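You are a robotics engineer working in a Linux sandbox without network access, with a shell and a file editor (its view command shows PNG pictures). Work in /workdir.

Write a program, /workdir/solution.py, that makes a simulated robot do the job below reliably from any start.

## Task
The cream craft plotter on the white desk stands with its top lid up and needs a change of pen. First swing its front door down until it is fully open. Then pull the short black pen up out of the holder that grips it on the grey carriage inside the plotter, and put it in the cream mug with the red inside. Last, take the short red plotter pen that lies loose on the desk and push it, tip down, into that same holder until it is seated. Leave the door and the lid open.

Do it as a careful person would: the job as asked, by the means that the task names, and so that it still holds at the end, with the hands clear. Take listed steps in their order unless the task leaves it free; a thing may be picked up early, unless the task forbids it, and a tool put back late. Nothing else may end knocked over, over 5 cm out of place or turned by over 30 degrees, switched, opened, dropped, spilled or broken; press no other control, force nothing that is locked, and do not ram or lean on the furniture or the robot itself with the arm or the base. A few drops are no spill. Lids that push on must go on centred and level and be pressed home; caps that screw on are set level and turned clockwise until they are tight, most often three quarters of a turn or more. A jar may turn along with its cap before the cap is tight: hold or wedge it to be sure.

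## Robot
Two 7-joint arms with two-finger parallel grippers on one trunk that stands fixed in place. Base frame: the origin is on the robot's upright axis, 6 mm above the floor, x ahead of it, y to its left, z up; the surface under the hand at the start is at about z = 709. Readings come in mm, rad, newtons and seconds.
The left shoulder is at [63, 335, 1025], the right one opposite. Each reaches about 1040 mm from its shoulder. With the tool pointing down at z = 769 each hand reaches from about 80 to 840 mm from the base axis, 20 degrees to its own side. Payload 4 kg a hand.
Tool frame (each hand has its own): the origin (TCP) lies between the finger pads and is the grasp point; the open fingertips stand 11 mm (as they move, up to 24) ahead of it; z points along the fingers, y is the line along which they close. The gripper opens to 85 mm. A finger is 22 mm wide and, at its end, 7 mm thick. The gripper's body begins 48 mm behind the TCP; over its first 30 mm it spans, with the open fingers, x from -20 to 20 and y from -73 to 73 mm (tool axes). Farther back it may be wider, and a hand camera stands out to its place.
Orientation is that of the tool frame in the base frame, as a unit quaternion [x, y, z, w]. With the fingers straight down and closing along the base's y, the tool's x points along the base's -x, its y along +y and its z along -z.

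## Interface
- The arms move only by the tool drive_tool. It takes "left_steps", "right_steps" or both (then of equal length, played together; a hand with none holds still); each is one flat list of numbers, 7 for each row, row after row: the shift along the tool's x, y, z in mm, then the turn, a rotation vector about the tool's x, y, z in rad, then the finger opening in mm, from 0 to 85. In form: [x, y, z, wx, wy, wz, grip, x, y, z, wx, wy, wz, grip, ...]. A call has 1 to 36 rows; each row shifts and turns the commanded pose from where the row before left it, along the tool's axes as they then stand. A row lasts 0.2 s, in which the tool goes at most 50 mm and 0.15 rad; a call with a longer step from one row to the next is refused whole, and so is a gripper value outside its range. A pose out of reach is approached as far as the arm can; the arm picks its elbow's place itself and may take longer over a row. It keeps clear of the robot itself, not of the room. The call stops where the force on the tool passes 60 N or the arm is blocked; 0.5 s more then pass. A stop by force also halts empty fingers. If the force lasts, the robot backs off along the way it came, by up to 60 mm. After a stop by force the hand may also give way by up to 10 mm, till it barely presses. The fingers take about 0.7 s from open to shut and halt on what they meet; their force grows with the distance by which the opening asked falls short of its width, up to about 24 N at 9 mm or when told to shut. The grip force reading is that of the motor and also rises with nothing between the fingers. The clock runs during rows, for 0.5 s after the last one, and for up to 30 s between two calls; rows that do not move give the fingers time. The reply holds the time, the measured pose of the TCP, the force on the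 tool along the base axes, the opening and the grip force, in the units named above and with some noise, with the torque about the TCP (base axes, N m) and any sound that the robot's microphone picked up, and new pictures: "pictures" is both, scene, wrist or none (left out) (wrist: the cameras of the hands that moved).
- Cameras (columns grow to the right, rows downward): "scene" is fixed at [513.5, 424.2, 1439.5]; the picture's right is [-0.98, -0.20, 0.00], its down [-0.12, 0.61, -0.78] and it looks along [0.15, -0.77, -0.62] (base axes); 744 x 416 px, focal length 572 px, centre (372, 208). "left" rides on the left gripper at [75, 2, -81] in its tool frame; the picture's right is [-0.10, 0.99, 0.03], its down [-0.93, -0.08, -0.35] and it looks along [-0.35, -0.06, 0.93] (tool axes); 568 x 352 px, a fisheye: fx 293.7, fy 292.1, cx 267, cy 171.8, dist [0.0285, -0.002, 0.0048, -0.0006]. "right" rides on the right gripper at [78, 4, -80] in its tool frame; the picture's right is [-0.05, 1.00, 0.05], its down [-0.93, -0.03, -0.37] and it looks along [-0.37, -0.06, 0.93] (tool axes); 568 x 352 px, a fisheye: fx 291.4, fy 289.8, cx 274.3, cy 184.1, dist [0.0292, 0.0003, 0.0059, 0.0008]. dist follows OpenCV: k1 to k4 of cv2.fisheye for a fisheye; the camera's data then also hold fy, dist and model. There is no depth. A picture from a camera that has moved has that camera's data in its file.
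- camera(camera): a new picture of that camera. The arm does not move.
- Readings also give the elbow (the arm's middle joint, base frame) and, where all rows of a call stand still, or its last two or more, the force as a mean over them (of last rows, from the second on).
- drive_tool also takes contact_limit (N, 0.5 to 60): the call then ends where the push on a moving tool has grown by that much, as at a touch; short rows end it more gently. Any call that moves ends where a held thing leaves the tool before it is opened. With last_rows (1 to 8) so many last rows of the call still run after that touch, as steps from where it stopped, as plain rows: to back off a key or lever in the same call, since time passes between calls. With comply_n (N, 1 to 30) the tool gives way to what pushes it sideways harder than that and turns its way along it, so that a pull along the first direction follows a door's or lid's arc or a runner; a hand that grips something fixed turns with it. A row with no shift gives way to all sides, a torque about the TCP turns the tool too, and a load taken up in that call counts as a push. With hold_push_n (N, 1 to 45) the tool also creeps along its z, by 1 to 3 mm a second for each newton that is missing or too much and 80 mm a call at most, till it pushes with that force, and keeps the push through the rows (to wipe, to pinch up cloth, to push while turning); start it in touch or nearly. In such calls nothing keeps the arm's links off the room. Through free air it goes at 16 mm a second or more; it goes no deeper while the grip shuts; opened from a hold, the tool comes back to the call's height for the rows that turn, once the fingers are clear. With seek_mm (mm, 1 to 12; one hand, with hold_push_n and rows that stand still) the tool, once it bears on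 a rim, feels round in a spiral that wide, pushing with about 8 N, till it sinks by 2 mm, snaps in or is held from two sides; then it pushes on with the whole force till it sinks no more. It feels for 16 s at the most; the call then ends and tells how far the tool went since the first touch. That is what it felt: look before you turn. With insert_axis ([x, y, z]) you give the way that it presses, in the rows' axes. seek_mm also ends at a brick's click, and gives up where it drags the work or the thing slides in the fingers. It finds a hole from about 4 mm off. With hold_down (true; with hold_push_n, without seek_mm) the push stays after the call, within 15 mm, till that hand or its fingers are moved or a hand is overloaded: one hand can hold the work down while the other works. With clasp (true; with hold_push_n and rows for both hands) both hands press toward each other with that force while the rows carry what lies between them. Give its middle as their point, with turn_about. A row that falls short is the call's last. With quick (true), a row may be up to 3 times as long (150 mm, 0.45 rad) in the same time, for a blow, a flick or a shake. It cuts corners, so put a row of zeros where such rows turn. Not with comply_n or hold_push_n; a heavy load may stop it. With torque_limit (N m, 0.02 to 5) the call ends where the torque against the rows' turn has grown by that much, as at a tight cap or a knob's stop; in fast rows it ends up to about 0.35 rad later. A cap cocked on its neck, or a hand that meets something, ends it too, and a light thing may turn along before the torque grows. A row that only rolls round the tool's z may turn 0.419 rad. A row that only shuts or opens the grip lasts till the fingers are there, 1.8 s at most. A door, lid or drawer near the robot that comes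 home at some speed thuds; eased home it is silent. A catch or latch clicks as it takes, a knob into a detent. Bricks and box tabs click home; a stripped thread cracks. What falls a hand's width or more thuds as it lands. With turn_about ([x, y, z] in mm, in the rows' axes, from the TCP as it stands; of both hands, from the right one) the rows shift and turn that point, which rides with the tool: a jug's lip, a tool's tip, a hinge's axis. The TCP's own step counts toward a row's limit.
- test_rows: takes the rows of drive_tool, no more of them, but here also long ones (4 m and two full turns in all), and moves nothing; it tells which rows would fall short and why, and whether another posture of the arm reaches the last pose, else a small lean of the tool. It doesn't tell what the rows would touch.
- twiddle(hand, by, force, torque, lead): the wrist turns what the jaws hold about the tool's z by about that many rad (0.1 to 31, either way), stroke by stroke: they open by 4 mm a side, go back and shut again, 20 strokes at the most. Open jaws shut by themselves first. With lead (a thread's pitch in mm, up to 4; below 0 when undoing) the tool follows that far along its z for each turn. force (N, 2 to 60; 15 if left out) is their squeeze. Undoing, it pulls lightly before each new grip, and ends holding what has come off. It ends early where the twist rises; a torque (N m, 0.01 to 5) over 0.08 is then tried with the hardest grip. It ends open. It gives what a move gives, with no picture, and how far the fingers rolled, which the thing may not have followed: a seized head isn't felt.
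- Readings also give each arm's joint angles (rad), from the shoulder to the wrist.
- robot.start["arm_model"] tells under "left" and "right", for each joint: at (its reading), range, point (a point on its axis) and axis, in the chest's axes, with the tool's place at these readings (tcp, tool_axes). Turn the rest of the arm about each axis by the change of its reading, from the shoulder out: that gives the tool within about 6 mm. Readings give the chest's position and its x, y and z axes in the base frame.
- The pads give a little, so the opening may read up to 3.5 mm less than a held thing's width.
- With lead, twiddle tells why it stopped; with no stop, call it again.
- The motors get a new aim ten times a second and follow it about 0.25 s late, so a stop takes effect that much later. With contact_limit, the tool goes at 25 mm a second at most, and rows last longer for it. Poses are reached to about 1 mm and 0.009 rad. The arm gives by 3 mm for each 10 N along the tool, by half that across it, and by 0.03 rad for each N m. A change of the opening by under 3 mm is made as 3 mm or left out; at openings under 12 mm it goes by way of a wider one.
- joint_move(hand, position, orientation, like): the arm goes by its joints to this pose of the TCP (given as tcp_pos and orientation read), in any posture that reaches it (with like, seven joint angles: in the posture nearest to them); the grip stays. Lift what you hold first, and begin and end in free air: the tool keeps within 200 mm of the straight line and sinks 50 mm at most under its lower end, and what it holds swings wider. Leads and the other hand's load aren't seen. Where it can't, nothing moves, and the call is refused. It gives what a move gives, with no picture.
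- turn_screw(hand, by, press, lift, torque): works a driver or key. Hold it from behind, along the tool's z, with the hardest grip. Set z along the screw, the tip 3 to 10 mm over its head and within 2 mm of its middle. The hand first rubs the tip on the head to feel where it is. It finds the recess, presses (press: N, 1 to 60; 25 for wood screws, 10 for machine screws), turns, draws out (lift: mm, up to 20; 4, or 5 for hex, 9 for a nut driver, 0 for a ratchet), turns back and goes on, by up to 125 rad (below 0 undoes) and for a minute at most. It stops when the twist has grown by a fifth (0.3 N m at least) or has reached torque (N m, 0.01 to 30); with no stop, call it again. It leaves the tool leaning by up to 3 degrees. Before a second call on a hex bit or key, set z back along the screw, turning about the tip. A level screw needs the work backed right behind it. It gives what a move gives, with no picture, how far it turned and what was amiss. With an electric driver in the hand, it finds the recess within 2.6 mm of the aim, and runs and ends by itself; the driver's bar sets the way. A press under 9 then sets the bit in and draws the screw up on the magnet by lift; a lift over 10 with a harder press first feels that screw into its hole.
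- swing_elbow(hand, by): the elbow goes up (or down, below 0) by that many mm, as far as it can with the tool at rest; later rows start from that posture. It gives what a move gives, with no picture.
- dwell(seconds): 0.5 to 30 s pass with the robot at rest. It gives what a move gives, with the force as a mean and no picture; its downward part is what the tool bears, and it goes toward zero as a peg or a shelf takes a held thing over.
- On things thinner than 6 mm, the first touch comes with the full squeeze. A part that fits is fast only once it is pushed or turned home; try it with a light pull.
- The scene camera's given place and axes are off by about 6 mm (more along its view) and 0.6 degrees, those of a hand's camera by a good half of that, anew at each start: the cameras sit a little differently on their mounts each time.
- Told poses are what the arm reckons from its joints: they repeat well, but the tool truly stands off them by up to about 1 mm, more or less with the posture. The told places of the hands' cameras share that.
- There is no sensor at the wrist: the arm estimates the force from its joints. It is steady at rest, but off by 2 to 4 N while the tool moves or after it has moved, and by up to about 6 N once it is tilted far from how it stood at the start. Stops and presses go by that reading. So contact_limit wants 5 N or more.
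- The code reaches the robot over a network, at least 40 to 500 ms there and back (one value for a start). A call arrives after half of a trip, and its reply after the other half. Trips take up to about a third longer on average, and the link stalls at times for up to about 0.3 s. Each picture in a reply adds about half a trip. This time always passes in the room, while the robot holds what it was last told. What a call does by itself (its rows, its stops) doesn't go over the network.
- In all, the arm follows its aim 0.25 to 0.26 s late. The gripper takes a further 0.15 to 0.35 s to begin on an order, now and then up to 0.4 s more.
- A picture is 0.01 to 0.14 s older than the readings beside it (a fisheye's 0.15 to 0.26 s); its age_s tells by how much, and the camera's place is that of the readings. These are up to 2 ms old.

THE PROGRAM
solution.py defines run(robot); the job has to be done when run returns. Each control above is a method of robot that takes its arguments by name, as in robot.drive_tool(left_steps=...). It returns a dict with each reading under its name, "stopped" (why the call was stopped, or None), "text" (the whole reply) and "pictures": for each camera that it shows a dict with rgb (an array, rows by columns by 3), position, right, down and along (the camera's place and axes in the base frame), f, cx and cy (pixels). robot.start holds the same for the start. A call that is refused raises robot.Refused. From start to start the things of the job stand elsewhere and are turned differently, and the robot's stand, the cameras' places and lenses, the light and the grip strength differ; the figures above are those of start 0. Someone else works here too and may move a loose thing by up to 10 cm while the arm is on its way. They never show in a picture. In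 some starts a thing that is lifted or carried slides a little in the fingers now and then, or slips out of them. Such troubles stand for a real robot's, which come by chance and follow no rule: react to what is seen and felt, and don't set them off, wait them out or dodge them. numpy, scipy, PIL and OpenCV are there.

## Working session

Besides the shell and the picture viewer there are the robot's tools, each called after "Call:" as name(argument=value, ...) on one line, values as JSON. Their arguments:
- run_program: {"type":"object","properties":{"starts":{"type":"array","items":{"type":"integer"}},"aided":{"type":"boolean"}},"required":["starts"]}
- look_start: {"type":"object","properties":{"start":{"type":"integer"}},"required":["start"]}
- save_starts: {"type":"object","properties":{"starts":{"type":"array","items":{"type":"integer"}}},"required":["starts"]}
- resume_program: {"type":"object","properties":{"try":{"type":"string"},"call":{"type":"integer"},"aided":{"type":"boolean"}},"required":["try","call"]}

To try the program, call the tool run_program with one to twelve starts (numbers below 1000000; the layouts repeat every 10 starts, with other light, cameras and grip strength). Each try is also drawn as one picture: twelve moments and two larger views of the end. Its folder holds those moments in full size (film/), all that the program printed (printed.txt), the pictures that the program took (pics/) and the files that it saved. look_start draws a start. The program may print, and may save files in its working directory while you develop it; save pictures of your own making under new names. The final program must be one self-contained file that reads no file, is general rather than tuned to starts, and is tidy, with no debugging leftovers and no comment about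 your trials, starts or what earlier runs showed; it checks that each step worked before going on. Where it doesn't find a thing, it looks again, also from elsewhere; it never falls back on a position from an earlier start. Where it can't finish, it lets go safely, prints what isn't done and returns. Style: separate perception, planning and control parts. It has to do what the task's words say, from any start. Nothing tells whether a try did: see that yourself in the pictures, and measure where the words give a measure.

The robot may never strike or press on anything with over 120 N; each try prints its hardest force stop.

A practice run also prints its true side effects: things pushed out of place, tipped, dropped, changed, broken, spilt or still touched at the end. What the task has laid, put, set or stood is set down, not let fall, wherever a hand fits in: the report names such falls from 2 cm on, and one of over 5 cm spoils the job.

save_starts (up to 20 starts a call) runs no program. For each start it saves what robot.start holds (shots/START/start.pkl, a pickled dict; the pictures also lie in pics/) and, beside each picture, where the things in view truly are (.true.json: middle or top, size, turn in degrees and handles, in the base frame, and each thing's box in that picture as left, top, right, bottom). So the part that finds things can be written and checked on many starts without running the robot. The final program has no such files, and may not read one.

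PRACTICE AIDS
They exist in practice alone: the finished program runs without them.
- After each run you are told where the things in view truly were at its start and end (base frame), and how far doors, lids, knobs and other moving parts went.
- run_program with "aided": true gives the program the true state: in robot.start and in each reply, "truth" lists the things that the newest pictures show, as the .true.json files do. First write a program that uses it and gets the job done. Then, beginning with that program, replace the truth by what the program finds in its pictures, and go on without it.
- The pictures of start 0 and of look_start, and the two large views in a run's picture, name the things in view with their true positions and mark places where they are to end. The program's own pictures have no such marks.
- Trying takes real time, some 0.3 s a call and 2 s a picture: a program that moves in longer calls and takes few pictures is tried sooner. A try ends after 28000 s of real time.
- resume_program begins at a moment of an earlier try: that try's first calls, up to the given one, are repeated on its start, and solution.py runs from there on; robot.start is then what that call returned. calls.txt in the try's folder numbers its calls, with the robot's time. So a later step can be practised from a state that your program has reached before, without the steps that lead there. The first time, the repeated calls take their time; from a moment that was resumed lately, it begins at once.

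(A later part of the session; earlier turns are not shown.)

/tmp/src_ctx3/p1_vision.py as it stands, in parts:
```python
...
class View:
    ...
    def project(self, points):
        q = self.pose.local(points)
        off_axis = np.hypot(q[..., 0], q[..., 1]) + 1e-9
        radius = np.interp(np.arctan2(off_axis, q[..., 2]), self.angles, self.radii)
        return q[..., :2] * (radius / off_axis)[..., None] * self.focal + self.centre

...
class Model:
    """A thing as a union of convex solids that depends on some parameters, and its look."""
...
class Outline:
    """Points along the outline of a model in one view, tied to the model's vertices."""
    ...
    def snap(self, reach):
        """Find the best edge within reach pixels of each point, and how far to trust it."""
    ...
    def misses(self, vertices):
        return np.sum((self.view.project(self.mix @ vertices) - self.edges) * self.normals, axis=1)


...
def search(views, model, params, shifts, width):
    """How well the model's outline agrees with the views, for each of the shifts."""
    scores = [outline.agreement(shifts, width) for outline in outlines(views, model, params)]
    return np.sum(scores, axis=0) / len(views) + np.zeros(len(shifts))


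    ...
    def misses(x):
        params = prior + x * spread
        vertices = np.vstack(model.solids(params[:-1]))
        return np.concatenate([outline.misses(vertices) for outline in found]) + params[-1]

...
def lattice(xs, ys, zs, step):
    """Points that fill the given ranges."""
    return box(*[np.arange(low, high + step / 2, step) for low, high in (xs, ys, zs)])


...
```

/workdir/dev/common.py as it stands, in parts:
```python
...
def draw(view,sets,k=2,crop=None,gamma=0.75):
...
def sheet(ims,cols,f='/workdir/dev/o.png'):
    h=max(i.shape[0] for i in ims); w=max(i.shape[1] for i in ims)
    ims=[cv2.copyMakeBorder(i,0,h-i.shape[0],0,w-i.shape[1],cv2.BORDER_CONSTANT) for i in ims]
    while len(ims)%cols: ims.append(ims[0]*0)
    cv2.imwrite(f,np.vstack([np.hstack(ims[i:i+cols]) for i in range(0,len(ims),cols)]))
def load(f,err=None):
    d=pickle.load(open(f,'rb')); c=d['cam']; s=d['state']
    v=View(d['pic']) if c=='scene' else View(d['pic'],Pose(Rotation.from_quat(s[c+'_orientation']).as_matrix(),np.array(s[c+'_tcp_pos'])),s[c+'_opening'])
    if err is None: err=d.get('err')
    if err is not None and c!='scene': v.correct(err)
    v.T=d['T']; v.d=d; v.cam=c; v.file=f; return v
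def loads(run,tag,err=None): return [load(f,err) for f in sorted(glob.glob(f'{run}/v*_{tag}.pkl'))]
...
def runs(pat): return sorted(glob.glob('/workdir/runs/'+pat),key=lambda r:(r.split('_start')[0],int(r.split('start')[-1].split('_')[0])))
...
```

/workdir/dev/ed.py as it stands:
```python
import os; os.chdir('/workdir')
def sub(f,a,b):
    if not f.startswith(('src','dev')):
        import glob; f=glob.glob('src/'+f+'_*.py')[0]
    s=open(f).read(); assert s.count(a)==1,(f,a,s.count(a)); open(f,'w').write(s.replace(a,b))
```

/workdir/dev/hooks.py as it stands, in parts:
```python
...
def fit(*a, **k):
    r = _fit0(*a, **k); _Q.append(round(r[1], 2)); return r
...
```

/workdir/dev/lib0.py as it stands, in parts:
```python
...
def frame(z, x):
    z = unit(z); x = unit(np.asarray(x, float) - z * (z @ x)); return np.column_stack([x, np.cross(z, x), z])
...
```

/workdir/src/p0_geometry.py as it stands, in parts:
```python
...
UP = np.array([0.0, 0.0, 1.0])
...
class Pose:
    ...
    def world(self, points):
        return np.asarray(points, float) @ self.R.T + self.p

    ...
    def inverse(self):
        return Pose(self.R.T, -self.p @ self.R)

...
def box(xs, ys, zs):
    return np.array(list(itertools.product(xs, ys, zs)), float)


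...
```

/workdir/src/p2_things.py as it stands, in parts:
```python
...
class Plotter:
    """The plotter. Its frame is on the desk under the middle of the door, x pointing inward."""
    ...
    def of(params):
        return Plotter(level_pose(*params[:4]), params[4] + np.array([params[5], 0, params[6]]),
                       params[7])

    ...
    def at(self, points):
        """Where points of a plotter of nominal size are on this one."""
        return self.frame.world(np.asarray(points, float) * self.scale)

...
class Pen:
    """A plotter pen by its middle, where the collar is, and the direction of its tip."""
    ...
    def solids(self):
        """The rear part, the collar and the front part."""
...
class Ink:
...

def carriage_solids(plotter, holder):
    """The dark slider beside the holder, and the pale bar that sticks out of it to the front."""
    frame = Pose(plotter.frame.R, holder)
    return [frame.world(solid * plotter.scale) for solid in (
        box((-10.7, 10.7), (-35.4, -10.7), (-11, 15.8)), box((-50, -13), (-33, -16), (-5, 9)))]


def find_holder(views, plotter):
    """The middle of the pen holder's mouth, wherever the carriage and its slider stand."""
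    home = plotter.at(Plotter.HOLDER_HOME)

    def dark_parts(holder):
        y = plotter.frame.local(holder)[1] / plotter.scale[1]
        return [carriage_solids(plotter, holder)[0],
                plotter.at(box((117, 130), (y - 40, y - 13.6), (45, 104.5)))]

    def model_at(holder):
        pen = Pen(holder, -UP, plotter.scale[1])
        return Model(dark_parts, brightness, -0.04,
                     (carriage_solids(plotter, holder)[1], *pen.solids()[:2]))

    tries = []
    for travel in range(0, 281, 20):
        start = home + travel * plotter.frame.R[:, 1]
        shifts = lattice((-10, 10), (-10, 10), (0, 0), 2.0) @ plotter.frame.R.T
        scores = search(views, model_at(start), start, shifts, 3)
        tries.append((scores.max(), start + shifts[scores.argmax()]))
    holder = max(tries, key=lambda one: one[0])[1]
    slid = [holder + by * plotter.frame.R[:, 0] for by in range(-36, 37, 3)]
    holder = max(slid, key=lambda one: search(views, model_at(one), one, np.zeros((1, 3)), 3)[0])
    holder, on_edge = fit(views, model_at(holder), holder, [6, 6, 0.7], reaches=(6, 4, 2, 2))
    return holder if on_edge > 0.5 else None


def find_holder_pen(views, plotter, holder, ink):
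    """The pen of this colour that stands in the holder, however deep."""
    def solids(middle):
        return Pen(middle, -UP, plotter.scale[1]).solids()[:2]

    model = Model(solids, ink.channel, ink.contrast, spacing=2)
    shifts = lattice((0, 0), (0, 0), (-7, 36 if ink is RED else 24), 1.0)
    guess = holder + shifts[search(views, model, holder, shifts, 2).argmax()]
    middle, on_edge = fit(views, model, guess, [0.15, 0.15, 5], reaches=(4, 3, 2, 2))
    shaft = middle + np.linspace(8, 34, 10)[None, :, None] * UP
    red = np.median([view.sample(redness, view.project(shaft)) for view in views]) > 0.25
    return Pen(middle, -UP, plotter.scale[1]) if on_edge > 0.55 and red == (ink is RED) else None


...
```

View /workdir/dev/o.png

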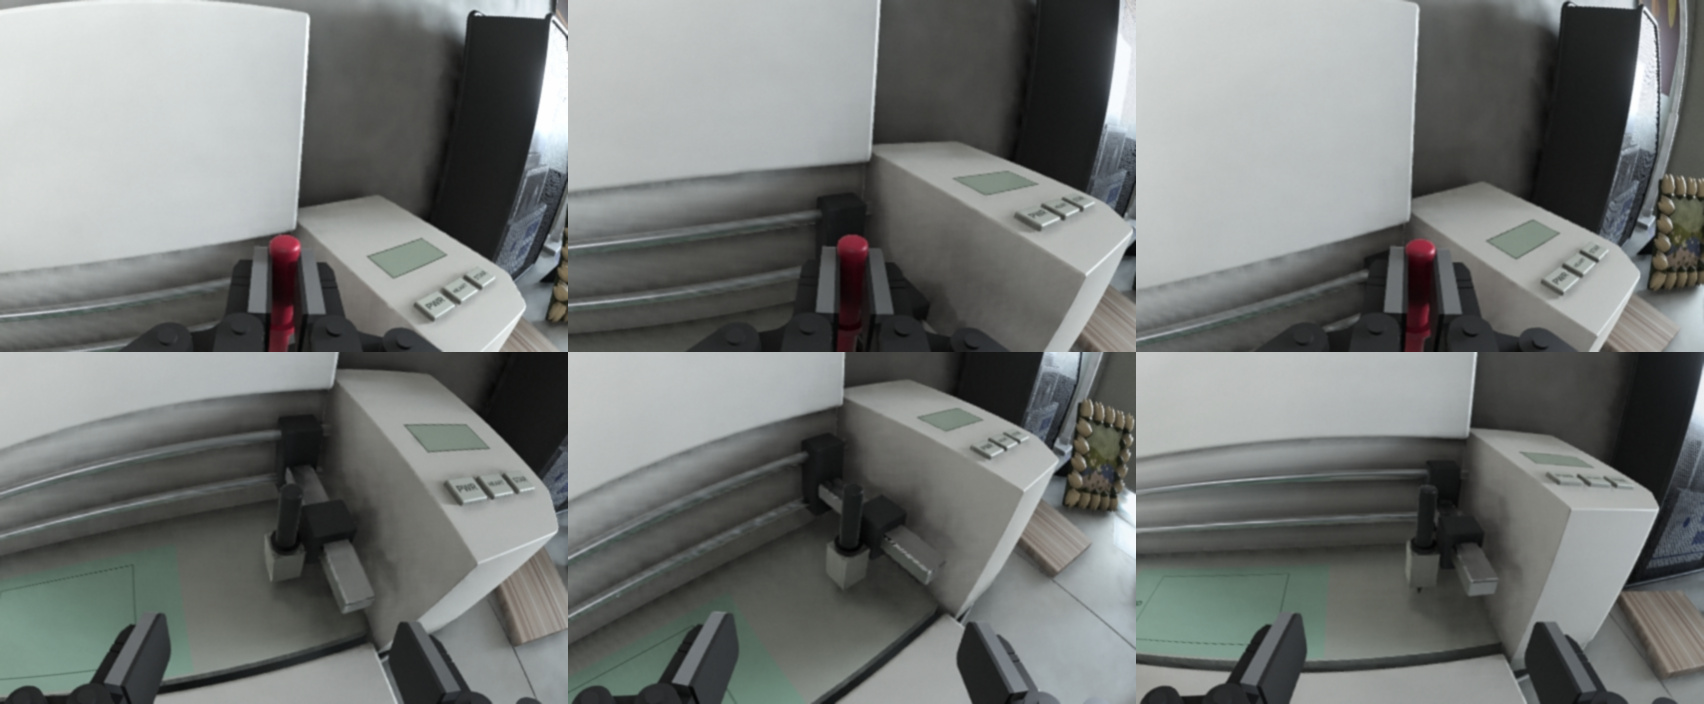

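```bash
cd /workdir && cat > /tmp/a.py <<'E'
exec(open('/workdir/dev/common.py').read())
r='/workdir/runs/022_start32'
V=loads(r,'inspectholder')
print({k:v for k,v in V[2].T.items() if 'holder' in k or 'carri' in k or 'slid' in k})
for r in runs('022*')+runs('021*'):
    V=loads(r,'inspectholder'); v=V[0]; m=v.tool.inverse()@v.pose
    print(r[-8:],v.cam,v.focal,v.centre,m.p,m.R[:,2],len(V), v.project(v.tool.world([[-68,0,20],[-28,0,20]]))[:,1])
E
python3 /tmp/a.py; grep "held off" runs/022_start32/log.txt | sed -e 's/ p=.*!! held/ held/' | awk 'NR>14' | head -50
```

```text
{'pen holder': {'name': 'pen holder', 'top': [956.0, 220.0, 757.0], 'size': [12.0, 12.0], 'yaw': -49.0}, 'plotter pen holder': {'name': 'plotter pen holder', 'centre': [956.0, 220.0, 785.0], 'moves': 'slides', 'axis': [0.0, 0.0, -1.0], 'now': -0.0, 'shut_open': [0.0, 9.0]}, 'plotter slider': {'name': 'plotter slider', 'centre': [971.0, 202.0, 801.0], 'moves': 'slides', 'axis': [0.75, 0.66, 0.0], 'now': 0.0, 'shut_open': [-34.0, 34.0]}, 'plotter carriage': {'name': 'plotter carriage', 'centre': [1000.0, 225.0, 804.0], 'moves': 'slides', 'axis': [-0.66, 0.75, 0.0], 'now': 0.0, 'shut_open': [0.0, 283.0]}}
_start30 left [281.5 280. ] [292.5 179.3] [ 78.75   2.96 -80.19] [-0.42 -0.02  0.91] 12 [332.15 288.12]
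_start31 left [297.4 295.9] [283.8 181. ] [ 82.29  -2.53 -87.24] [-0.46  0.02  0.89] 12 [321.24 276.31]
_start32 left [308.8 307.1] [278.8 186.1] [ 75.6   -6.37 -74.63] [-0.38  0.03  0.92] 30 [370.33 321.42]
_start33 left [305.8 304.2] [273.8 175.8] [ 77.61   1.78 -78.71] [-0.41 -0.06  0.91] 12 [344.12 295.61]
_start34 left [303.4 301.8] [271.9 184.4] [ 86.64   6.12 -85.93] [-0.37  0.03  0.93] 12 [365.73 320.07]
_start35 left [285.6 284.1] [267.  183.7] [ 78.38   3.21 -78.38] [-0.44 -0.01  0.9 ] 12 [332.94 288.37]
_start36 left [281.4 279.9] [280.7 167.6] [ 83.39  -3.42 -88.72] [-0.38 -0.04  0.92] 12 [324.61 281.46]
_start37 left [288.4 286.9] [283.7 179.5] [ 80.22  -3.01 -88.98] [-0.35 -0.06  0.93] 18 [346.8  301.35]
_start38 left [303.1 301.5] [297.3 179.9] [ 75.35   1.34 -79.35] [-0.49 -0.02  0.87] 20 [315.06 266.72]
_start39 left [287.4 285.9] [279.5 174.7] [ 86.    -2.34 -80.3 ] [-0.4   0.07  0.91] 13 [338.3  297.04]
1_start4 left [297.  295.4] [289.  178.4] [ 84.82  -0.64 -85.22] [-0.37  0.01  0.93] 12 [356.18 311.11]
1_start5 left [302.7 301.1] [279.7 174.7] [ 83.12  -3.61 -81.05] [-0.35  0.07  0.93] 12 [364.71 318.26]
1_start6 left [312.8 311.2] [275.6 179.7] [ 79.39  -7.63 -82.72] [-0.43 -0.01  0.9 ] 12 [338.98 290.7 ]
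_start12 left [290.4 288.9] [274.5 174.6] [ 77.12   1.96 -75.43] [-0.39 -0.03  0.92] 12 [346.09 300.23]
#198 t=313 l move<travel<insert_red_pen held off [ 6.2  1.4 -2. ] tilt 1 vs 0
#199 t=315 l move<insert_red_pen held off [ 6.1  2.  -1.6] tilt 1 vs 0
#201 t=316 l press<insert_red_pen held off [ 6.1  1.9 -1.2] tilt 1 vs 0
#202 t=318 l press<insert_red_pen held off [ 5.7  1.5 -1. ] tilt 1 vs 0
#203 t=319 l press<insert_red_pen held off [ 6.2  2.2 -1. ] tilt 1 vs 0
#204 t=320 l press<insert_red_pen held off [ 6.7  2.2 -1.3] tilt 1 vs 0
#205 t=321 l press<insert_red_pen held off [ 5.7  1.6 -1.2] tilt 1 vs 0
#206 t=322 l press<insert_red_pen held off [ 6.6  1.6 -0.8] tilt 1 vs 0
#207 t=323 l press<insert_red_pen held off [ 6.6  1.5 -1. ] tilt 1 vs 0
#208 t=324 l press<insert_red_pen held off [ 5.8  1.4 -1. ] tilt 1 vs 0
#210 t=326 l move<insert_red_pen held off [ 6.1  1.2 -1.8] tilt 1 vs 0
#211 t=328 l move<insert_red_pen held off [ 6.2  1.3 -1.6] tilt 1 vs 0
#212 t=330 l raise_elbow<travel<lay_down held off [ 6.   1.  -1.7] tilt 1 vs 0
#214 t=336 l move<travel<lay_down held off [ 1.8 -0.3 -2.4] tilt 94 vs 95
#215 t=341 l feel<lay_down<recover held off [ 1.3 -0.8 -2.5] tilt 93 vs 95
#216 t=342 l move<lay_down<recover held off [ 1.  -0.5 -2.8] tilt 93 vs 95
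#259 t=410 l move<pick_up<bring held off [ 0.1  1.3 -1.9] tilt 94 vs 94
#261 t=416 l move<travel<insert_red_pen held off [ 0.7 -0.9 -0.8] tilt 0 vs 1
#262 t=418 l move<insert_red_pen held off [ 0.3 -0.1 -0.9] tilt 0 vs 1
#264 t=419 l press<insert_red_pen held off [ 0.8 -0.1  0. ] tilt 1 vs 0
#265 t=420 l press<insert_red_pen held off [ 0.5  0.  -0.1] tilt 1 vs 1
#266 t=422 l press<insert_red_pen held off [ 0.7 -0.  -0.5] tilt 1 vs 1
#267 t=423 l press<insert_red_pen held off [ 0.7 -0.1 -0.2] tilt 1 vs 1
#268 t=424 l press<insert_red_pen held off [ 0.3  0.1 -0. ] tilt 1 vs 1
#269 t=425 l press<insert_red_pen held off [ 0.5  0.2 -0.1] tilt 1 vs 1
#270 t=426 l press<insert_red_pen held off [ 0.2  0.2 -0.1] tilt 1 vs 1
#271 t=428 l press<insert_red_pen held off [ 0.4 -0.4 -0.3] tilt 0 vs 0
#273 t=431 l move<insert_red_pen held off [ 0.6  0.4 -0.2] tilt 0 vs 0
#274 t=432 l move<insert_red_pen held off [ 0.5  0.4 -0.1] tilt 0 vs 0
#275 t=434 l move<insert_red_pen held off [ 0.6 -0.4  0.1] tilt 0 vs 0
#277 t=440 l move<travel<lay_down held off [ 0.   0.6 -1.6] tilt 93 vs 94
#278 t=441 l move<travel<lay_down held off [-0.1  0.4 -2. ] tilt 94 vs 95
#279 t=446 l feel<lay_down<recover held off [ 0.2  0.4 -2.1] tilt 94 vs 95
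#280 t=447 l move<lay_down<recover held off [ 0.2  0.4 -1.9] tilt 94 vs 95
#323 t=525 l move<pick_up<bring held off [-0.  -0.5 -1.6] tilt 94 vs 94
#325 t=530 l move<travel<insert_red_pen held off [ 4.   1.6 -1. ] tilt 1 vs 0
#326 t=531 l move<travel<insert_red_pen held off [ 3.7  1.5 -0.8] tilt 1 vs 0
#327 t=534 l move<insert_red_pen held off [ 3.7  2.5 -0.9] tilt 1 vs 0
#329 t=535 l press<insert_red_pen held off [ 4.1  2.4 -0.8] tilt 1 vs 0
#330 t=536 l press<insert_red_pen held off [ 4.1  2.6 -0.7] tilt 1 vs 0
#331 t=538 l press<insert_red_pen held off [ 3.5  2.3 -0.9] tilt 1 vs 0
#332 t=539 l press<insert_red_pen held off [ 4.1  1.8 -1. ] tilt 1 vs 0
#333 t=540 l press<insert_red_pen held off [ 3.5  2.4 -1.3] tilt 1 vs 0
#334 t=541 l press<insert_red_pen held off [ 3.5  2.4 -0.9] tilt 1 vs 0
#335 t=542 l press<insert_red_pen held off [ 3.8  2.3 -1.2] tilt 1 vs 0
#336 t=544 l press<insert_red_pen held off [ 3.8  2.2 -1.3] tilt 1 vs 0
#338 t=546 l move<insert_red_pen held off [ 4.4  1.6 -0.8] tilt 1 vs 0
#339 t=548 l move<insert_red_pen held off [ 4.3  2.3 -1.3] tilt 1 vs 0
#340 t=554 l raise_elbow<travel<lay_down held off [ 1.2 -0.3 -0.9] tilt 1 vs 0
#342 t=558 l move<travel<lay_down held off [-0.7  0.  -1.9] tilt 94 vs 95
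```

```bash
cd /workdir && awk '/^#/{n=substr($1,2)+0} (n>=186 && n<=199) || (n>=211 && n<=215) || (n>=258 && n<=262)|| (n>=322 && n<=327) || (n>=339 && n<=342)' runs/022_start32/log.txt | sed -e 's/  */ /g' | cut -c1-230
```

```text
#186 t=291 l move<travel<pick_up p=[-175.4 38.7 140.4] F=[-2 -2 0] o=85.2 ez=1224 q=-0.1 1.1 -0.9 1.0 -2.4 -1.4 1.8
#187 pic left pickup
 find_lying_pen [643.6 171.3 736.5] dir [-71.2 -69.8 7.5] s 0.995 [1.0, 0.79] 0.2s
#188 t=294 l set_jaws<pick_up<bring p=[-175.4 38.9 140.8] F=[-2 -2 0] o=22.4 ez=1224 q=-0.1 1.1 -0.9 1.0 -2.4 -1.4 1.8
#189 t=296 l move<pick_up<bring p=[-176.1 37.5 59.8] F=[-1 0 -1] o=22.4 ez=1190 q=-0.1 1.2 -0.9 1.0 -2.4 -1.3 1.7
#190 pic left pickup
 find_lying_pen [642.8 171.1 736.5] dir [-71.1 -70. 6.8] s 1.020 [0.99, 0.8] 0.2s
#191 t=301 l feel<pick_up<bring p=[-177. 36.5 26. ] F=[-1 0 2] o=22.4 ez=1173 q=-0.1 1.2 -0.9 1.1 -2.3 -1.2 1.7 !! stopped in row 20 (left hand): the force on the tool changed by as much as was asked; the commanded pose now lies o
#192 t=302 l move<pick_up<bring p=[-177.1 36.5 26. ] F=[-1 0 1] o=22.4 ez=1173 q=-0.1 1.2 -0.9 1.1 -2.3 -1.2 1.7
#193 t=304 l set_jaws<grasp<pick_up p=[-177. 36.4 26.3] F=[ 0 -2 2] o=10.9 ez=1173 q=-0.1 1.2 -0.9 1.1 -2.3 -1.2 1.7
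#194 pic left pickup
 red_extent [-44.5 59.8] [] 0.0s
#195 t=306 l move<pick_up<bring p=[-177.7 37.4 85.8] F=[-2 0 1] o=10.9 ez=1203 q=-0.1 1.1 -0.9 1.0 -2.4 -1.3 1.7 !! held off [ 0.6 -0.1 -2. ] tilt 94 vs 94
#196 t=308 l raise_elbow<travel<insert_red_pen p=[-177.8 37.4 85.4] F=[-2 0 -1] o=10.9 ez=1247 q=0.0 1.0 -0.4 1.0 -2.8 -1.2 2.0 !! held off [ 0.8 -0.1 -1.4] tilt 94 vs 94
#198 t=313 l move<travel<insert_red_pen p=[-19.9 -93.6 165.2] F=[-2 0 0] o=10.4 ez=874 q=1.0 1.9 1.7 1.4 -2.7 0.1 0.7 !! held off [ 6.2 1.4 -2. ] tilt 1 vs 0
#199 t=315 l move<insert_red_pen p=[ 42.5 -123.1 151.3] F=[-2 -1 1] o=10.4 ez=887 q=0.8 1.9 1.7 1.1 -2.6 -0.0 0.7 !! held off [ 6.1 2. -1.6] tilt 1 vs 0
#211 t=328 l move<insert_red_pen p=[-20.2 -93.6 165.2] F=[-2 -1 1] o=10.4 ez=870 q=1.0 1.9 1.7 1.4 -2.6 0.1 0.6 !! held off [ 6.2 1.3 -1.6] tilt 1 vs 0
#212 t=330 l raise_elbow<travel<lay_down p=[-20.3 -93.9 165.4] F=[-2 -1 1] o=10.4 ez=879 q=1.0 1.9 1.7 1.4 -2.8 0.1 0.8 !! left hand out of reach, approached as far as the arm can: row 1 !! held off [ 6. 1. -1.7] tilt 1 vs 0
#214 t=336 l move<travel<lay_down p=[-230.2 -34. 88.1] F=[ 0 -2 0] o=10.4 ez=1194 q=0.7 1.1 0.9 1.0 -0.8 1.3 1.9 !! held off [ 1.8 -0.3 -2.4] tilt 94 vs 95
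#215 t=341 l feel<lay_down<recover p=[-230.9 -33.9 26. ] F=[-1 0 0] o=10.4 ez=1164 q=0.7 1.2 0.9 1.0 -0.8 1.2 1.9 !! held off [ 1.3 -0.8 -2.5] tilt 93 vs 95
#258 pic left pickup
 red_extent [-44.5 59.8] [] 0.0s
#259 t=410 l move<pick_up<bring p=[-231.8 -35.9 85.3] F=[-2 0 -1] o=10.9 ez=1221 q=0.6 1.1 0.6 0.9 2.7 -1.2 -1.4 !! held off [ 0.1 1.3 -1.9] tilt 94 vs 94
#261 t=416 l move<travel<insert_red_pen p=[-14.9 -78.5 166.7] F=[-2 0 0] o=10.4 ez=1181 q=0.3 1.2 -0.0 1.5 2.7 1.2 -3.0 !! held off [ 0.7 -0.9 -0.8] tilt 0 vs 1
#262 t=418 l move<insert_red_pen p=[ 43.5 -119.7 151.1] F=[-1 0 1] o=10.4 ez=1138 q=0.2 1.3 -0.0 1.2 2.7 1.0 -2.9 !! held off [ 0.3 -0.1 -0.9] tilt 0 vs 1
#322 pic left pickup
 red_extent [-44.5 59.8] [] 0.0s
#323 t=525 l move<pick_up<bring p=[-229.3 -33.5 85.9] F=[-2 -1 -2] o=10.9 ez=1241 q=0.4 1.0 -0.0 0.9 0.1 1.2 1.5 !! held off [-0. -0.5 -1.6] tilt 94 vs 94
#325 t=530 l move<travel<insert_red_pen p=[ -29.2 -105.1 166. ] F=[-3 -1 1] o=10.9 ez=887 q=1.0 1.9 1.7 1.2 -0.5 0.3 -1.4 !! held off [ 4. 1.6 -1. ] tilt 1 vs 0
#326 t=531 l move<travel<insert_red_pen p=[ -30.2 -104.5 167.3] F=[-2 -2 0] o=10.9 ez=888 q=1.0 1.9 1.7 1.2 -0.5 0.3 -1.4 !! held off [ 3.7 1.5 -0.8] tilt 1 vs 0
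#327 t=534 l move<insert_red_pen p=[ 37.5 -123.3 151.3] F=[-2 -2 -1] o=10.9 ez=879 q=0.8 1.9 1.9 1.0 -0.5 0.4 -1.5 !! held off [ 3.7 2.5 -0.9] tilt 1 vs 0
#339 t=548 l move<insert_red_pen p=[ -30.2 -104.7 166.7] F=[-2 -2 0] o=10.9 ez=887 q=1.0 1.9 1.8 1.2 -0.5 0.3 -1.4 !! held off [ 4.3 2.3 -1.3] tilt 1 vs 0
#340 t=554 l raise_elbow<travel<lay_down p=[ -29.3 -104.7 167.8] F=[-2 -2 1] o=10.9 ez=1104 q=0.8 1.4 0.7 1.2 1.7 0.8 -2.7 !! left hand out of reach, approached as far as the arm can: row 1 !! held off [ 1.2 -0.3 -0.9] tilt 1 vs 0
#342 t=558 l move<travel<lay_down p=[-181.3 -5.1 87.1] F=[ 0 -1 0] o=10.4 ez=1226 q=0.1 1.1 -0.4 0.9 0.3 1.2 -1.7 !! held off [-0.7 0. -1.9] tilt 94 vs 95
```

```bash
cd /workdir && cat > dev/elb.py <<'E'
import sys,re,glob,numpy as np
for r in sorted(glob.glob('/workdir/runs/'+sys.argv[1]+'*'),key=lambda r:int(r.split('start')[-1])):
    L=open(r+'/log.txt').read()
    desk=float(re.findall(r'find_plotter \[(.*?)\]',L)[0].split()[2])
    E=[(int(z)-desk,n,w,h) for n,h,w,z in re.findall(r'#(\d+) t=\d+ (\w) (\S+) .*? ez=(\d+)',L)]
    low=[e for e in E if e[0]<300]; out=[]
    for e in low:
        k=e[2].split('<')[-1]
        if not out or out[-1][0]!=k: out.append([k,e[1]+e[3],round(e[0])])
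        out[-1][2]=min(out[-1][2],round(e[0]))
    print(r.split('/')[-1],' '.join('%s#%s:%d'%tuple(o) for o in out)[:230],'fail',len(re.findall(r'raise_elbow.*out of reach',L)),'/',L.count(' raise_elbow'))
E
python3 dev/elb.py 022;  python3 dev/elb.py 021
```

```text
022_start30 insert_red_pen#123r:79 measure_seat#139r:109 inspect_holder#148r:197 pinch_home#151r:198 push_down#152r:282 inspect_holder#181r:204 withdraw#183r:283 fail 3 / 9
022_start31 insert_red_pen#127r:147 measure_seat#142r:181 fail 0 / 7
022_start32 inspect_holder#68l:154 recover#82l:236 inspect_holder#130l:266 insert_red_pen#198l:128 lay_down#212l:151 inspect_holder#300l:219 insert_red_pen#325l:118 inspect_holder#365l:118 fail 4 / 22
022_start33 insert_red_pen#134r:121 measure_seat#150r:159 fail 1 / 6
022_start34  fail 0 / 9
022_start35  fail 0 / 7
022_start36 pinch_home#211l:278 seat_red_pen#212l:263 inspect_holder#216l:279 fail 2 / 12
022_start37  fail 0 / 10
022_start38 insert_red_pen#132r:113 measure_seat#146r:155 fail 2 / 13
022_start39 insert_red_pen#127r:99 measure_seat#143r:142 fail 1 / 8
021_start4  fail 0 / 7
021_start5 insert_red_pen#150l:272 fail 0 / 8
021_start6 pinch_home#189l:280 seat_red_pen#190l:266 inspect_holder#194l:281 fail 1 / 5
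021_start12 insert_red_pen#152l:259 inspect_holder#183l:282 pinch_home#185l:282 fail 2 / 8
```

```bash
cd /workdir && awk '/^#/{n=substr($1,2)+0} (n>=116 && n<=153)' runs/022_start30/log.txt | grep -v "press<\|find_\|pic\|red_ext" | sed -e 's/  */ /g' -e 's/F=\[[^]]*\]//' -e 's/ tilt.*//' | cut -c1-190; python3 - <<'E'
import pickle,numpy as np
st=pickle.load(open('/workdir/runs/022_start30/start.pkl','rb'))
for k in ('left','right'):
    for a,b in st['arm_model'][k].items(): print(k,a,np.round(b,2).tolist())
E
```

```text
#123 t=199 r move<travel<insert_red_pen p=[-19.8 -98.5 161.8]  o=10.4 ez=809 q=1.1 2.1 2.0 1.3 -1.0 0.6 -1.1 !! held off [-0. -1.2 1.7]
#124 t=200 r move<travel<insert_red_pen p=[-21.4 -99. 162. ]  o=10.4 ez=806 q=1.1 2.1 2.0 1.3 -1.0 0.6 -1.1 !! held off [-0.3 -0.3 1.5]
#125 t=202 r move<insert_red_pen p=[ 45.4 -122.6 147.3]  o=10.4 ez=814 q=0.9 2.1 2.1 1.1 -1.0 0.5 -1.3 !! held off [-0.6 -1.2 1.9]
 MOVED plotter pen holder [890.0, -161.0, 764.0] [890.0, -160.0, 756.0]
#135 t=213 r set_jaws<release<insert_red_pen p=[ 44.9 -121.6 100. ]  o=17.2 ez=791 q=0.9 2.1 2.2 1.0 -0.9 0.6 -1.4
#136 t=215 r move<insert_red_pen p=[ 45.4 -123.5 148.1]  o=17.2 ez=814 q=0.9 2.1 2.1 1.1 -1.0 0.6 -1.2
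#137 t=216 r move<insert_red_pen p=[ 45.2 -122.4 146.7]  o=17.2 ez=813 q=0.9 2.1 2.1 1.1 -1.0 0.6 -1.3
#138 t=218 r move<insert_red_pen p=[-21.1 -99.1 162.1]  o=17.2 ez=819 q=1.2 2.1 2.0 1.3 -0.9 0.5 -1.2
#139 t=221 r set_jaws<inspect_holder<measure_seat p=[-20.9 -99. 162.1]  o=85.2 ez=819 q=1.1 2.1 2.0 1.3 -0.9 0.5 -1.2
#140 t=226 r raise_elbow<travel<inspect_holder p=[-21. -98.7 162.5]  o=85.2 ez=1056 q=1.0 1.5 0.9 1.3 1.3 0.7 -2.6 !! right hand out of reach, approached as far as the arm can: row 1
#142 t=229 r move<travel<inspect_holder p=[ 8.2 -104.1 116.8]  o=84.8 ez=1175 q=0.7 1.2 0.4 1.1 1.0 0.6 -1.9
#145 t=231 r move<travel<inspect_holder p=[ -1.8 -93.4 114.7]  o=85.2 ez=1121 q=0.8 1.3 0.5 1.0 1.0 0.8 -2.0
#148 t=234 r move<travel<inspect_holder p=[ -32.7 -110.3 109.6]  o=85.2 ez=907 q=1.2 1.8 1.5 1.5 0.9 -0.1 -2.7
#149 t=235 r move<travel<inspect_holder p=[ -32.6 -110.3 111.1]  o=85.2 ez=908 q=1.2 1.8 1.5 1.5 0.9 -0.1 -2.7
 collar_gap 14.75 [] 0.0s
#151 t=238 r set_jaws<push_down<pinch_home p=[ -32.6 -110.3 111.1]  o=22.0 ez=908 q=1.2 1.8 1.5 1.5 0.9 -0.1 -2.7
#152 t=244 r raise_elbow<travel<push_down p=[ -32.6 -110.6 110.8]  o=22.0 ez=992 q=1.2 1.6 1.2 1.5 -1.2 -0.2 -0.4 !! right hand out of reach, approached as far as the arm can: row 1
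left at [0.13, 0.6, -0.58, 1.19, 0.32, 1.44, 2.47]
left range [[-3.05, 3.05], [-2.2, 2.2], [-3.05, 3.05], [0.03, 2.53], [-3.05, 3.05], [-2.04, 2.04], [-3.05, 3.05]]
left point [[60.0, 330.0, -128.4], [60.7, 335.3, 0.0], [178.7, 326.2, 174.0], [292.4, 305.9, 350.0], [450.7, 172.6, 324.8], [532.9, 107.2, 311.0], [532.8, 107.0, 143.6]]
left axis [[0.0, 0.0, -1.0], [0.13, 0.99, 0.0], [0.56, -0.07, 0.83], [0.56, 0.77, -0.31], [0.78, -0.62, -0.13], [0.62, 0.78, -0.0], [0.0, -0.0, -1.0]]Traceback (most recent call last):
  File "<stdin>", line 4, in <module>
    return _wrapfunc(a, 'round', decimals=decimals, out=out)
    return _wrapit(obj, method, *args, **kwds)
    result = getattr(arr, method)(*args, **kwds)
numpy._core._exceptions._UFuncOutputCastingError: Cannot cast ufunc 'multiply' output from dtype('float64') to dtype('bool') with casting rule 'same_kind'
```

```bash
cd /workdir
cat > dev/t_holder.py <<'E'
exec(open('/workdir/dev/common.py').read())
def triples(pats):
    for r in sum([runs(p) for p in pats],[]):
        fs=sorted(glob.glob(r+'/v*.pkl')); g=[]
        for f in fs+['x']:
            if f.endswith('inspectholder.pkl') and (not g or int(f.split('/')[-1][1:4])-int(g[-1].split('/')[-1][1:4])<12): g.append(f)
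            else:
                if len(g)>=3:
                    V=[load(x) for x in g[:3]]; T=V[-1].T; P=Plotter.of(V[0].d['scene'][1])
                    h=T['plotter pen holder']; H=np.array(h['centre'])+UP*(h['now']+14.6*P.scale[2])
                    yield r.split('/')[-1]+'#'+g[0].split('/')[-1][1:4],V,P,H,h['now']
                g=[f] if f.endswith('inspectholder.pkl') else []
if __name__=='__main__' and len(sys.argv)>1:
    last=None
    for n,V,P,H,sunk in triples(sys.argv[1:]):
        h=find_holder(V,P); p,q=FITS[-1]
        if n.split('#')[0]!=last: last=n.split('#')[0]; print('\n'+last[-7:],end=' ')
        print('(%.1f %.1f %.1f|%.2f%s)'%(*(P.frame.R.T@(p[:3]-H)),q,'' if h is not None else '!'),end=' ')
E
python3 dev/t_holder.py '022*' '021*' '017*'
```

```text
start30 (-0.3 0.5 1.0|0.77) (-0.8 0.5 0.9|0.76) (-0.6 0.0 0.2|0.77) (-0.7 -0.0 0.7|0.77) 
start31 (1.8 0.9 0.6|0.77) (1.6 0.2 0.9|0.80) (0.5 -0.4 -0.1|0.75) (0.1 -0.6 0.2|0.72) 
start32 (-1.5 1.7 -0.2|0.45!) (-1.4 1.2 -0.1|0.66) (-2.3 1.0 -0.7|0.50) (-0.8 1.5 -0.3|0.71) (-1.8 1.2 0.5|0.51) (-0.4 2.3 -1.0|0.51) (-1.0 1.1 -0.7|0.43!) (-1.1 1.6 -0.7|0.47!) 
start33 (-1.2 0.7 2.1|0.77) (1.1 0.3 1.9|0.68) (0.7 -0.2 1.7|0.77) 
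start34 (0.6 1.0 -0.5|0.68) (1.3 1.8 -1.1|0.74) (1.1 1.5 -1.5|0.67) (0.6 1.0 -0.3|0.78) 
start35 (-0.1 -1.0 0.2|0.77) (0.8 -2.2 -0.7|0.72) (0.4 -1.0 0.1|0.70) (-0.3 -1.3 -0.2|0.70) 
start36 (0.2 -0.1 -0.1|0.81) (-0.2 0.2 -0.3|0.79) (0.4 0.2 0.3|0.79) (0.5 -0.1 -0.4|0.80) 
start37 (-0.0 -0.5 -1.0|0.69) (-0.7 0.2 -1.3|0.67) (-0.8 0.5 -0.7|0.70) (-0.3 0.2 -1.3|0.68) (-0.2 -0.4 -1.4|0.66) (-0.7 0.1 -1.0|0.65) 
start38 (-1.9 -0.8 -1.2|0.77) (-1.7 -0.6 -1.4|0.70) (31.6 -1.3 -1.2|0.42!) (18.0 -0.8 -1.5|0.52) (-0.5 -1.4 -1.7|0.68) 
start39 (-0.4 -0.1 -1.4|0.71) (-0.5 -1.0 -1.9|0.56) (34.5 1.3 -2.4|0.50!) (1.0 0.7 -1.9|0.64) 
_start4 (-1.1 0.3 0.4|0.70) (-0.8 0.4 0.3|0.72) (-1.2 0.2 0.2|0.73) (-0.9 -0.3 0.0|0.70) 
_start5 (0.5 0.2 -0.2|0.69) (0.3 -0.0 -0.2|0.76) (1.1 -0.1 0.2|0.71) (0.2 0.5 -0.3|0.69) 
_start6 (0.3 -1.4 -1.4|0.79) (0.5 -1.4 -1.4|0.74) (-0.1 -1.5 -1.1|0.80) (0.6 -1.2 -1.3|0.76) 
start12 (-0.0 -0.3 -0.7|0.73) (-1.0 -0.1 -0.6|0.78) (-0.6 -0.2 -0.3|0.74) 
_start2 (-0.2 0.0 -0.6|0.77) (-0.4 0.4 -0.8|0.75) (0.1 0.4 -1.2|0.76) (-0.3 -0.0 -1.0|0.71) (-0.6 0.5 -1.0|0.73) (-0.5 -0.1 -0.5|0.71) (-0.4 0.7 -0.8|0.71) 
_start3 (-0.2 -0.1 0.2|0.65) (-0.1 -0.1 -0.2|0.64) (0.8 -1.3 -0.9|0.78) (0.6 -0.9 -1.7|0.70) (0.9 -0.2 -0.5|0.79) 
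_start6 (-0.1 -0.9 -1.1|0.75) (0.1 -0.7 -1.3|0.77) (-1.1 0.1 -1.0|0.70) (72.2 -0.2 -1.0|0.68) (-0.8 -0.7 -1.0|0.64) (-0.1 -0.7 -1.5|0.67) (71.2 0.6 -1.1|0.71) 
```

```bash
cd /workdir && cat > /tmp/a.py <<'E'
import sys; sys.argv=sys.argv[:1]
exec(open('/workdir/dev/t_holder.py').read())
A=list(triples(['022_start32','022_start38','022_start39','017_start6']))
print([a[0] for a in A])
ims=[]
for i in (2,10,11,15,20):
    n,V,P,H,s=A[i]
    for v in V:
        im=draw(v,[[H]],k=3,crop=(H+P.frame.R@[0,-15,0],150,110),gamma=0.7); ims.append(im)
sheet(ims,3)
E
python3 /tmp/a.py
```

```text
['022_start32#066', '022_start32#096', '022_start32#128', '022_start32#235', '022_start32#298', '022_start32#363', '022_start32#433', '022_start32#462', '022_start38#058', '022_start38#091', '022_start38#164', '022_start38#199', '022_start38#221', '022_start39#056', '022_start39#087', '022_start39#148', '022_start39#180', '017_start6#053', '017_start6#082', '017_start6#176', '017_start6#230', '017_start6#283', '017_start6#339', '017_start6#393']
```

View /workdir/dev/o.png

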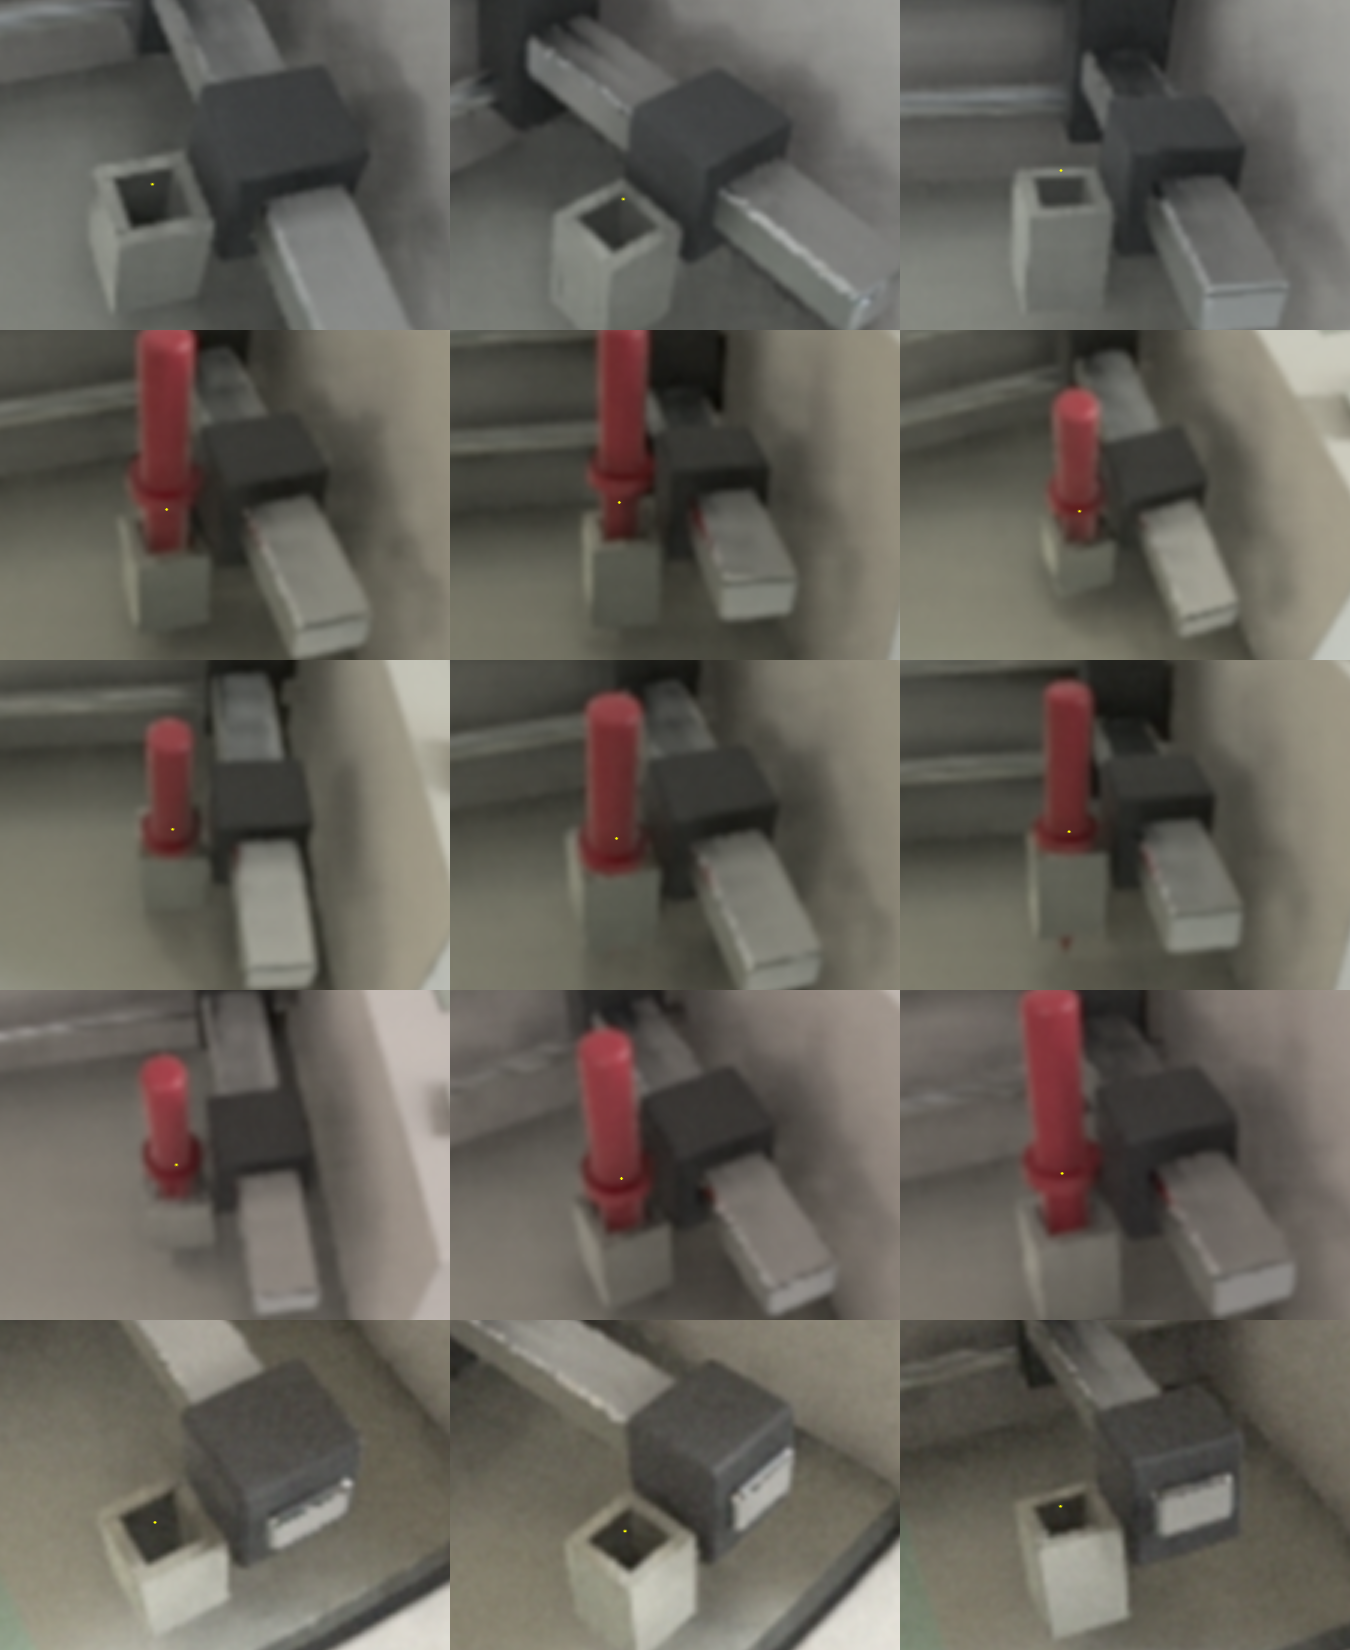

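```bash
cd /workdir && cat > /tmp/e.py <<'E'
exec(open('/workdir/dev/ed.py').read())
s=open('src/p2_things.py').read()
a=s.index('def carriage_solids'); b=s.index('def find_holder_pen')
s=s[:a]+'''def find_holder(views, plotter):
    """The middle of the pen holder's mouth, from the dark slider beside it on its pale bar."""
    def slider(holder):
        return [Pose(plotter.frame.R, holder).world(box((-10.7, 10.7), ys, zs) * plotter.scale)
                for ys, zs in (((-35.4, -10.7), (9, 15.8)), ((-16, -10.7), (-11, 15.8)))]

    def model_at(holder):
        pen = Pen(holder, -UP, plotter.scale[1])
        return Model(slider, brightness, -0.03, pen.solids()[:2], spacing=2)

    shifts = lattice((-10, 10), (-10, 10), (0, 0), 2.0) @ plotter.frame.R.T
    tries = []
    for start in plotter.at(Plotter.HOLDER_HOME + lattice((-30, 30), (0, 280), (0, 0), 20.0)):
        scores = search(views, model_at(start), start, shifts, 3)
        tries.append((scores.max(), start + shifts[scores.argmax()]))
    guess = max(tries, key=lambda one: one[0])[1]
    holder, on_edge = fit(views, model_at(guess), guess, [6, 6, 0.7], reaches=(6, 4, 2, 2))
    return holder if on_edge > 0.55 else None


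'''+s[b:]
open('src/p2_things.py','w').write(s)
E
python3 /tmp/e.py; grep -n carriage_solids src/*; time python3 dev/t_holder.py '022*' '021*' '017*'
```

```text
start30 (-0.4 0.7 0.4|0.77) (-0.3 0.2 -0.6|0.78) (-1.0 0.6 -0.1|0.83) (-0.7 0.0 0.1|0.81) 
start31 (1.2 1.4 1.0|0.83) (1.2 0.5 1.2|0.79) (0.1 -0.2 -0.1|0.81) (-0.5 -0.0 0.5|0.77) 
start32 (-8.9 1.5 -0.1|0.49!) (-0.9 -0.2 -1.6|0.62) (-2.4 0.9 -1.0|0.49!) (-1.0 1.6 -0.8|0.72) (-1.4 0.5 -0.7|0.52!) (-0.8 1.2 -0.9|0.43!) (-0.6 0.5 -1.7|0.54!) (-0.6 0.8 -1.3|0.50!) 
start33 (-1.5 1.0 1.7|0.72) (1.3 0.1 1.5|0.79) (0.9 -0.3 1.4|0.81) 
start34 (1.5 -0.7 -2.3|0.70) (1.4 1.9 -1.6|0.68) (0.6 1.9 -1.3|0.80) (0.0 1.6 -0.0|0.80) 
start35 (-0.4 -0.6 0.4|0.78) (0.4 -1.6 -0.9|0.78) (0.5 -1.9 -1.2|0.78) (-1.5 -0.1 0.6|0.83) 
start36 (-0.3 0.7 -0.2|0.80) (-0.1 0.2 -1.2|0.73) (0.3 0.3 -0.6|0.81) (0.8 -0.2 -1.5|0.75) 
start37 (-0.2 -0.3 -1.1|0.73) (-1.1 0.4 -1.2|0.77) (-0.6 0.1 -1.0|0.75) (-0.3 0.2 -1.5|0.78) (-0.0 -0.6 -2.0|0.69) (-0.5 -0.2 -1.7|0.73) 
start38 (-1.4 -1.3 -2.1|0.82) (-1.3 -1.1 -2.2|0.78) (0.6 0.2 -1.7|0.83) (0.5 0.1 -1.9|0.74) (-0.6 -1.5 -2.1|0.77) 
start39 (-0.4 0.0 -2.1|0.74) (-1.1 -0.2 -1.7|0.69) (0.5 -0.1 -3.6|0.76) (1.0 0.6 -2.0|0.75) 
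_start4 (-0.8 0.1 -0.9|0.80) (-0.4 0.1 -0.9|0.82) (-1.1 0.1 -0.5|0.86) (-0.9 -0.0 -0.5|0.83) 
_start5 (0.6 -0.1 -0.7|0.78) (0.3 -0.0 -0.5|0.79) (0.5 0.2 0.3|0.77) (0.3 0.3 -1.2|0.79) 
_start6 (-0.2 -0.9 -1.2|0.86) (0.1 -0.9 -1.3|0.83) (-0.2 -1.4 -1.3|0.83) (0.2 -0.9 -1.1|0.82) 
start12 (-0.2 -0.4 -0.7|0.75) (-1.2 -0.1 -0.5|0.73) (-0.7 0.0 -0.6|0.73) 
_start2 (0.2 0.1 -1.4|0.77) (-0.7 0.6 -1.0|0.75) (-0.6 1.3 -1.0|0.77) (-0.7 0.3 -0.9|0.78) (-1.1 0.9 -1.0|0.77) (-0.5 0.2 -1.1|0.78) (-0.7 1.0 -0.9|0.79) 
_start3 (-0.5 0.1 -0.1|0.76) (-0.5 0.4 -0.3|0.76) (0.3 -0.7 -0.9|0.76) (0.2 -0.3 -1.7|0.77) (0.6 0.3 -0.9|0.77) 
_start6 (-0.5 -0.5 -1.1|0.85) (0.3 -1.0 -2.0|0.84) (-1.0 -0.3 -1.7|0.75) (-1.2 -0.1 -2.0|0.63) (-1.3 -0.8 -2.2|0.77) (-1.3 -0.1 -1.9|0.66) (-0.2 -1.8 -1.8|0.57) 
real	0m44.074s
user	0m43.451s
sys	0m0.328s
```

```bash
cd /workdir && cat > /tmp/a.py <<'E'
import sys; sys.argv=sys.argv[:1]
exec(open('/workdir/dev/t_holder.py').read())
A=list(triples(['022_start32','022_start39']))
M=[]; _f=fit
def fit(*a,**k):
    M.append(a[1]); return _f(*a,**k)
ims=[]
for i in (0,2,9):
    n,V,P,H,s=A[i]
    find_holder(V,P); p=FITS[-1][0]
    if i==0: p=H+P.frame.R@[-1.5,1.2,-.5]
    for v in V:
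        o=Outline(v,M[-1],p); o.snap(2); ok=(abs(o.misses(np.vstack(M[-1].solids(p))))<1.5)&(o.trust>=.5)
        im=draw(v,[o.points[ok],o.points[~ok]],k=5,crop=(H+P.frame.R@[0,-20,5],100,80),gamma=0.6); ims.append(im)
sheet(ims,3)
E
python3 /tmp/a.py
```

```text
(no output)
```

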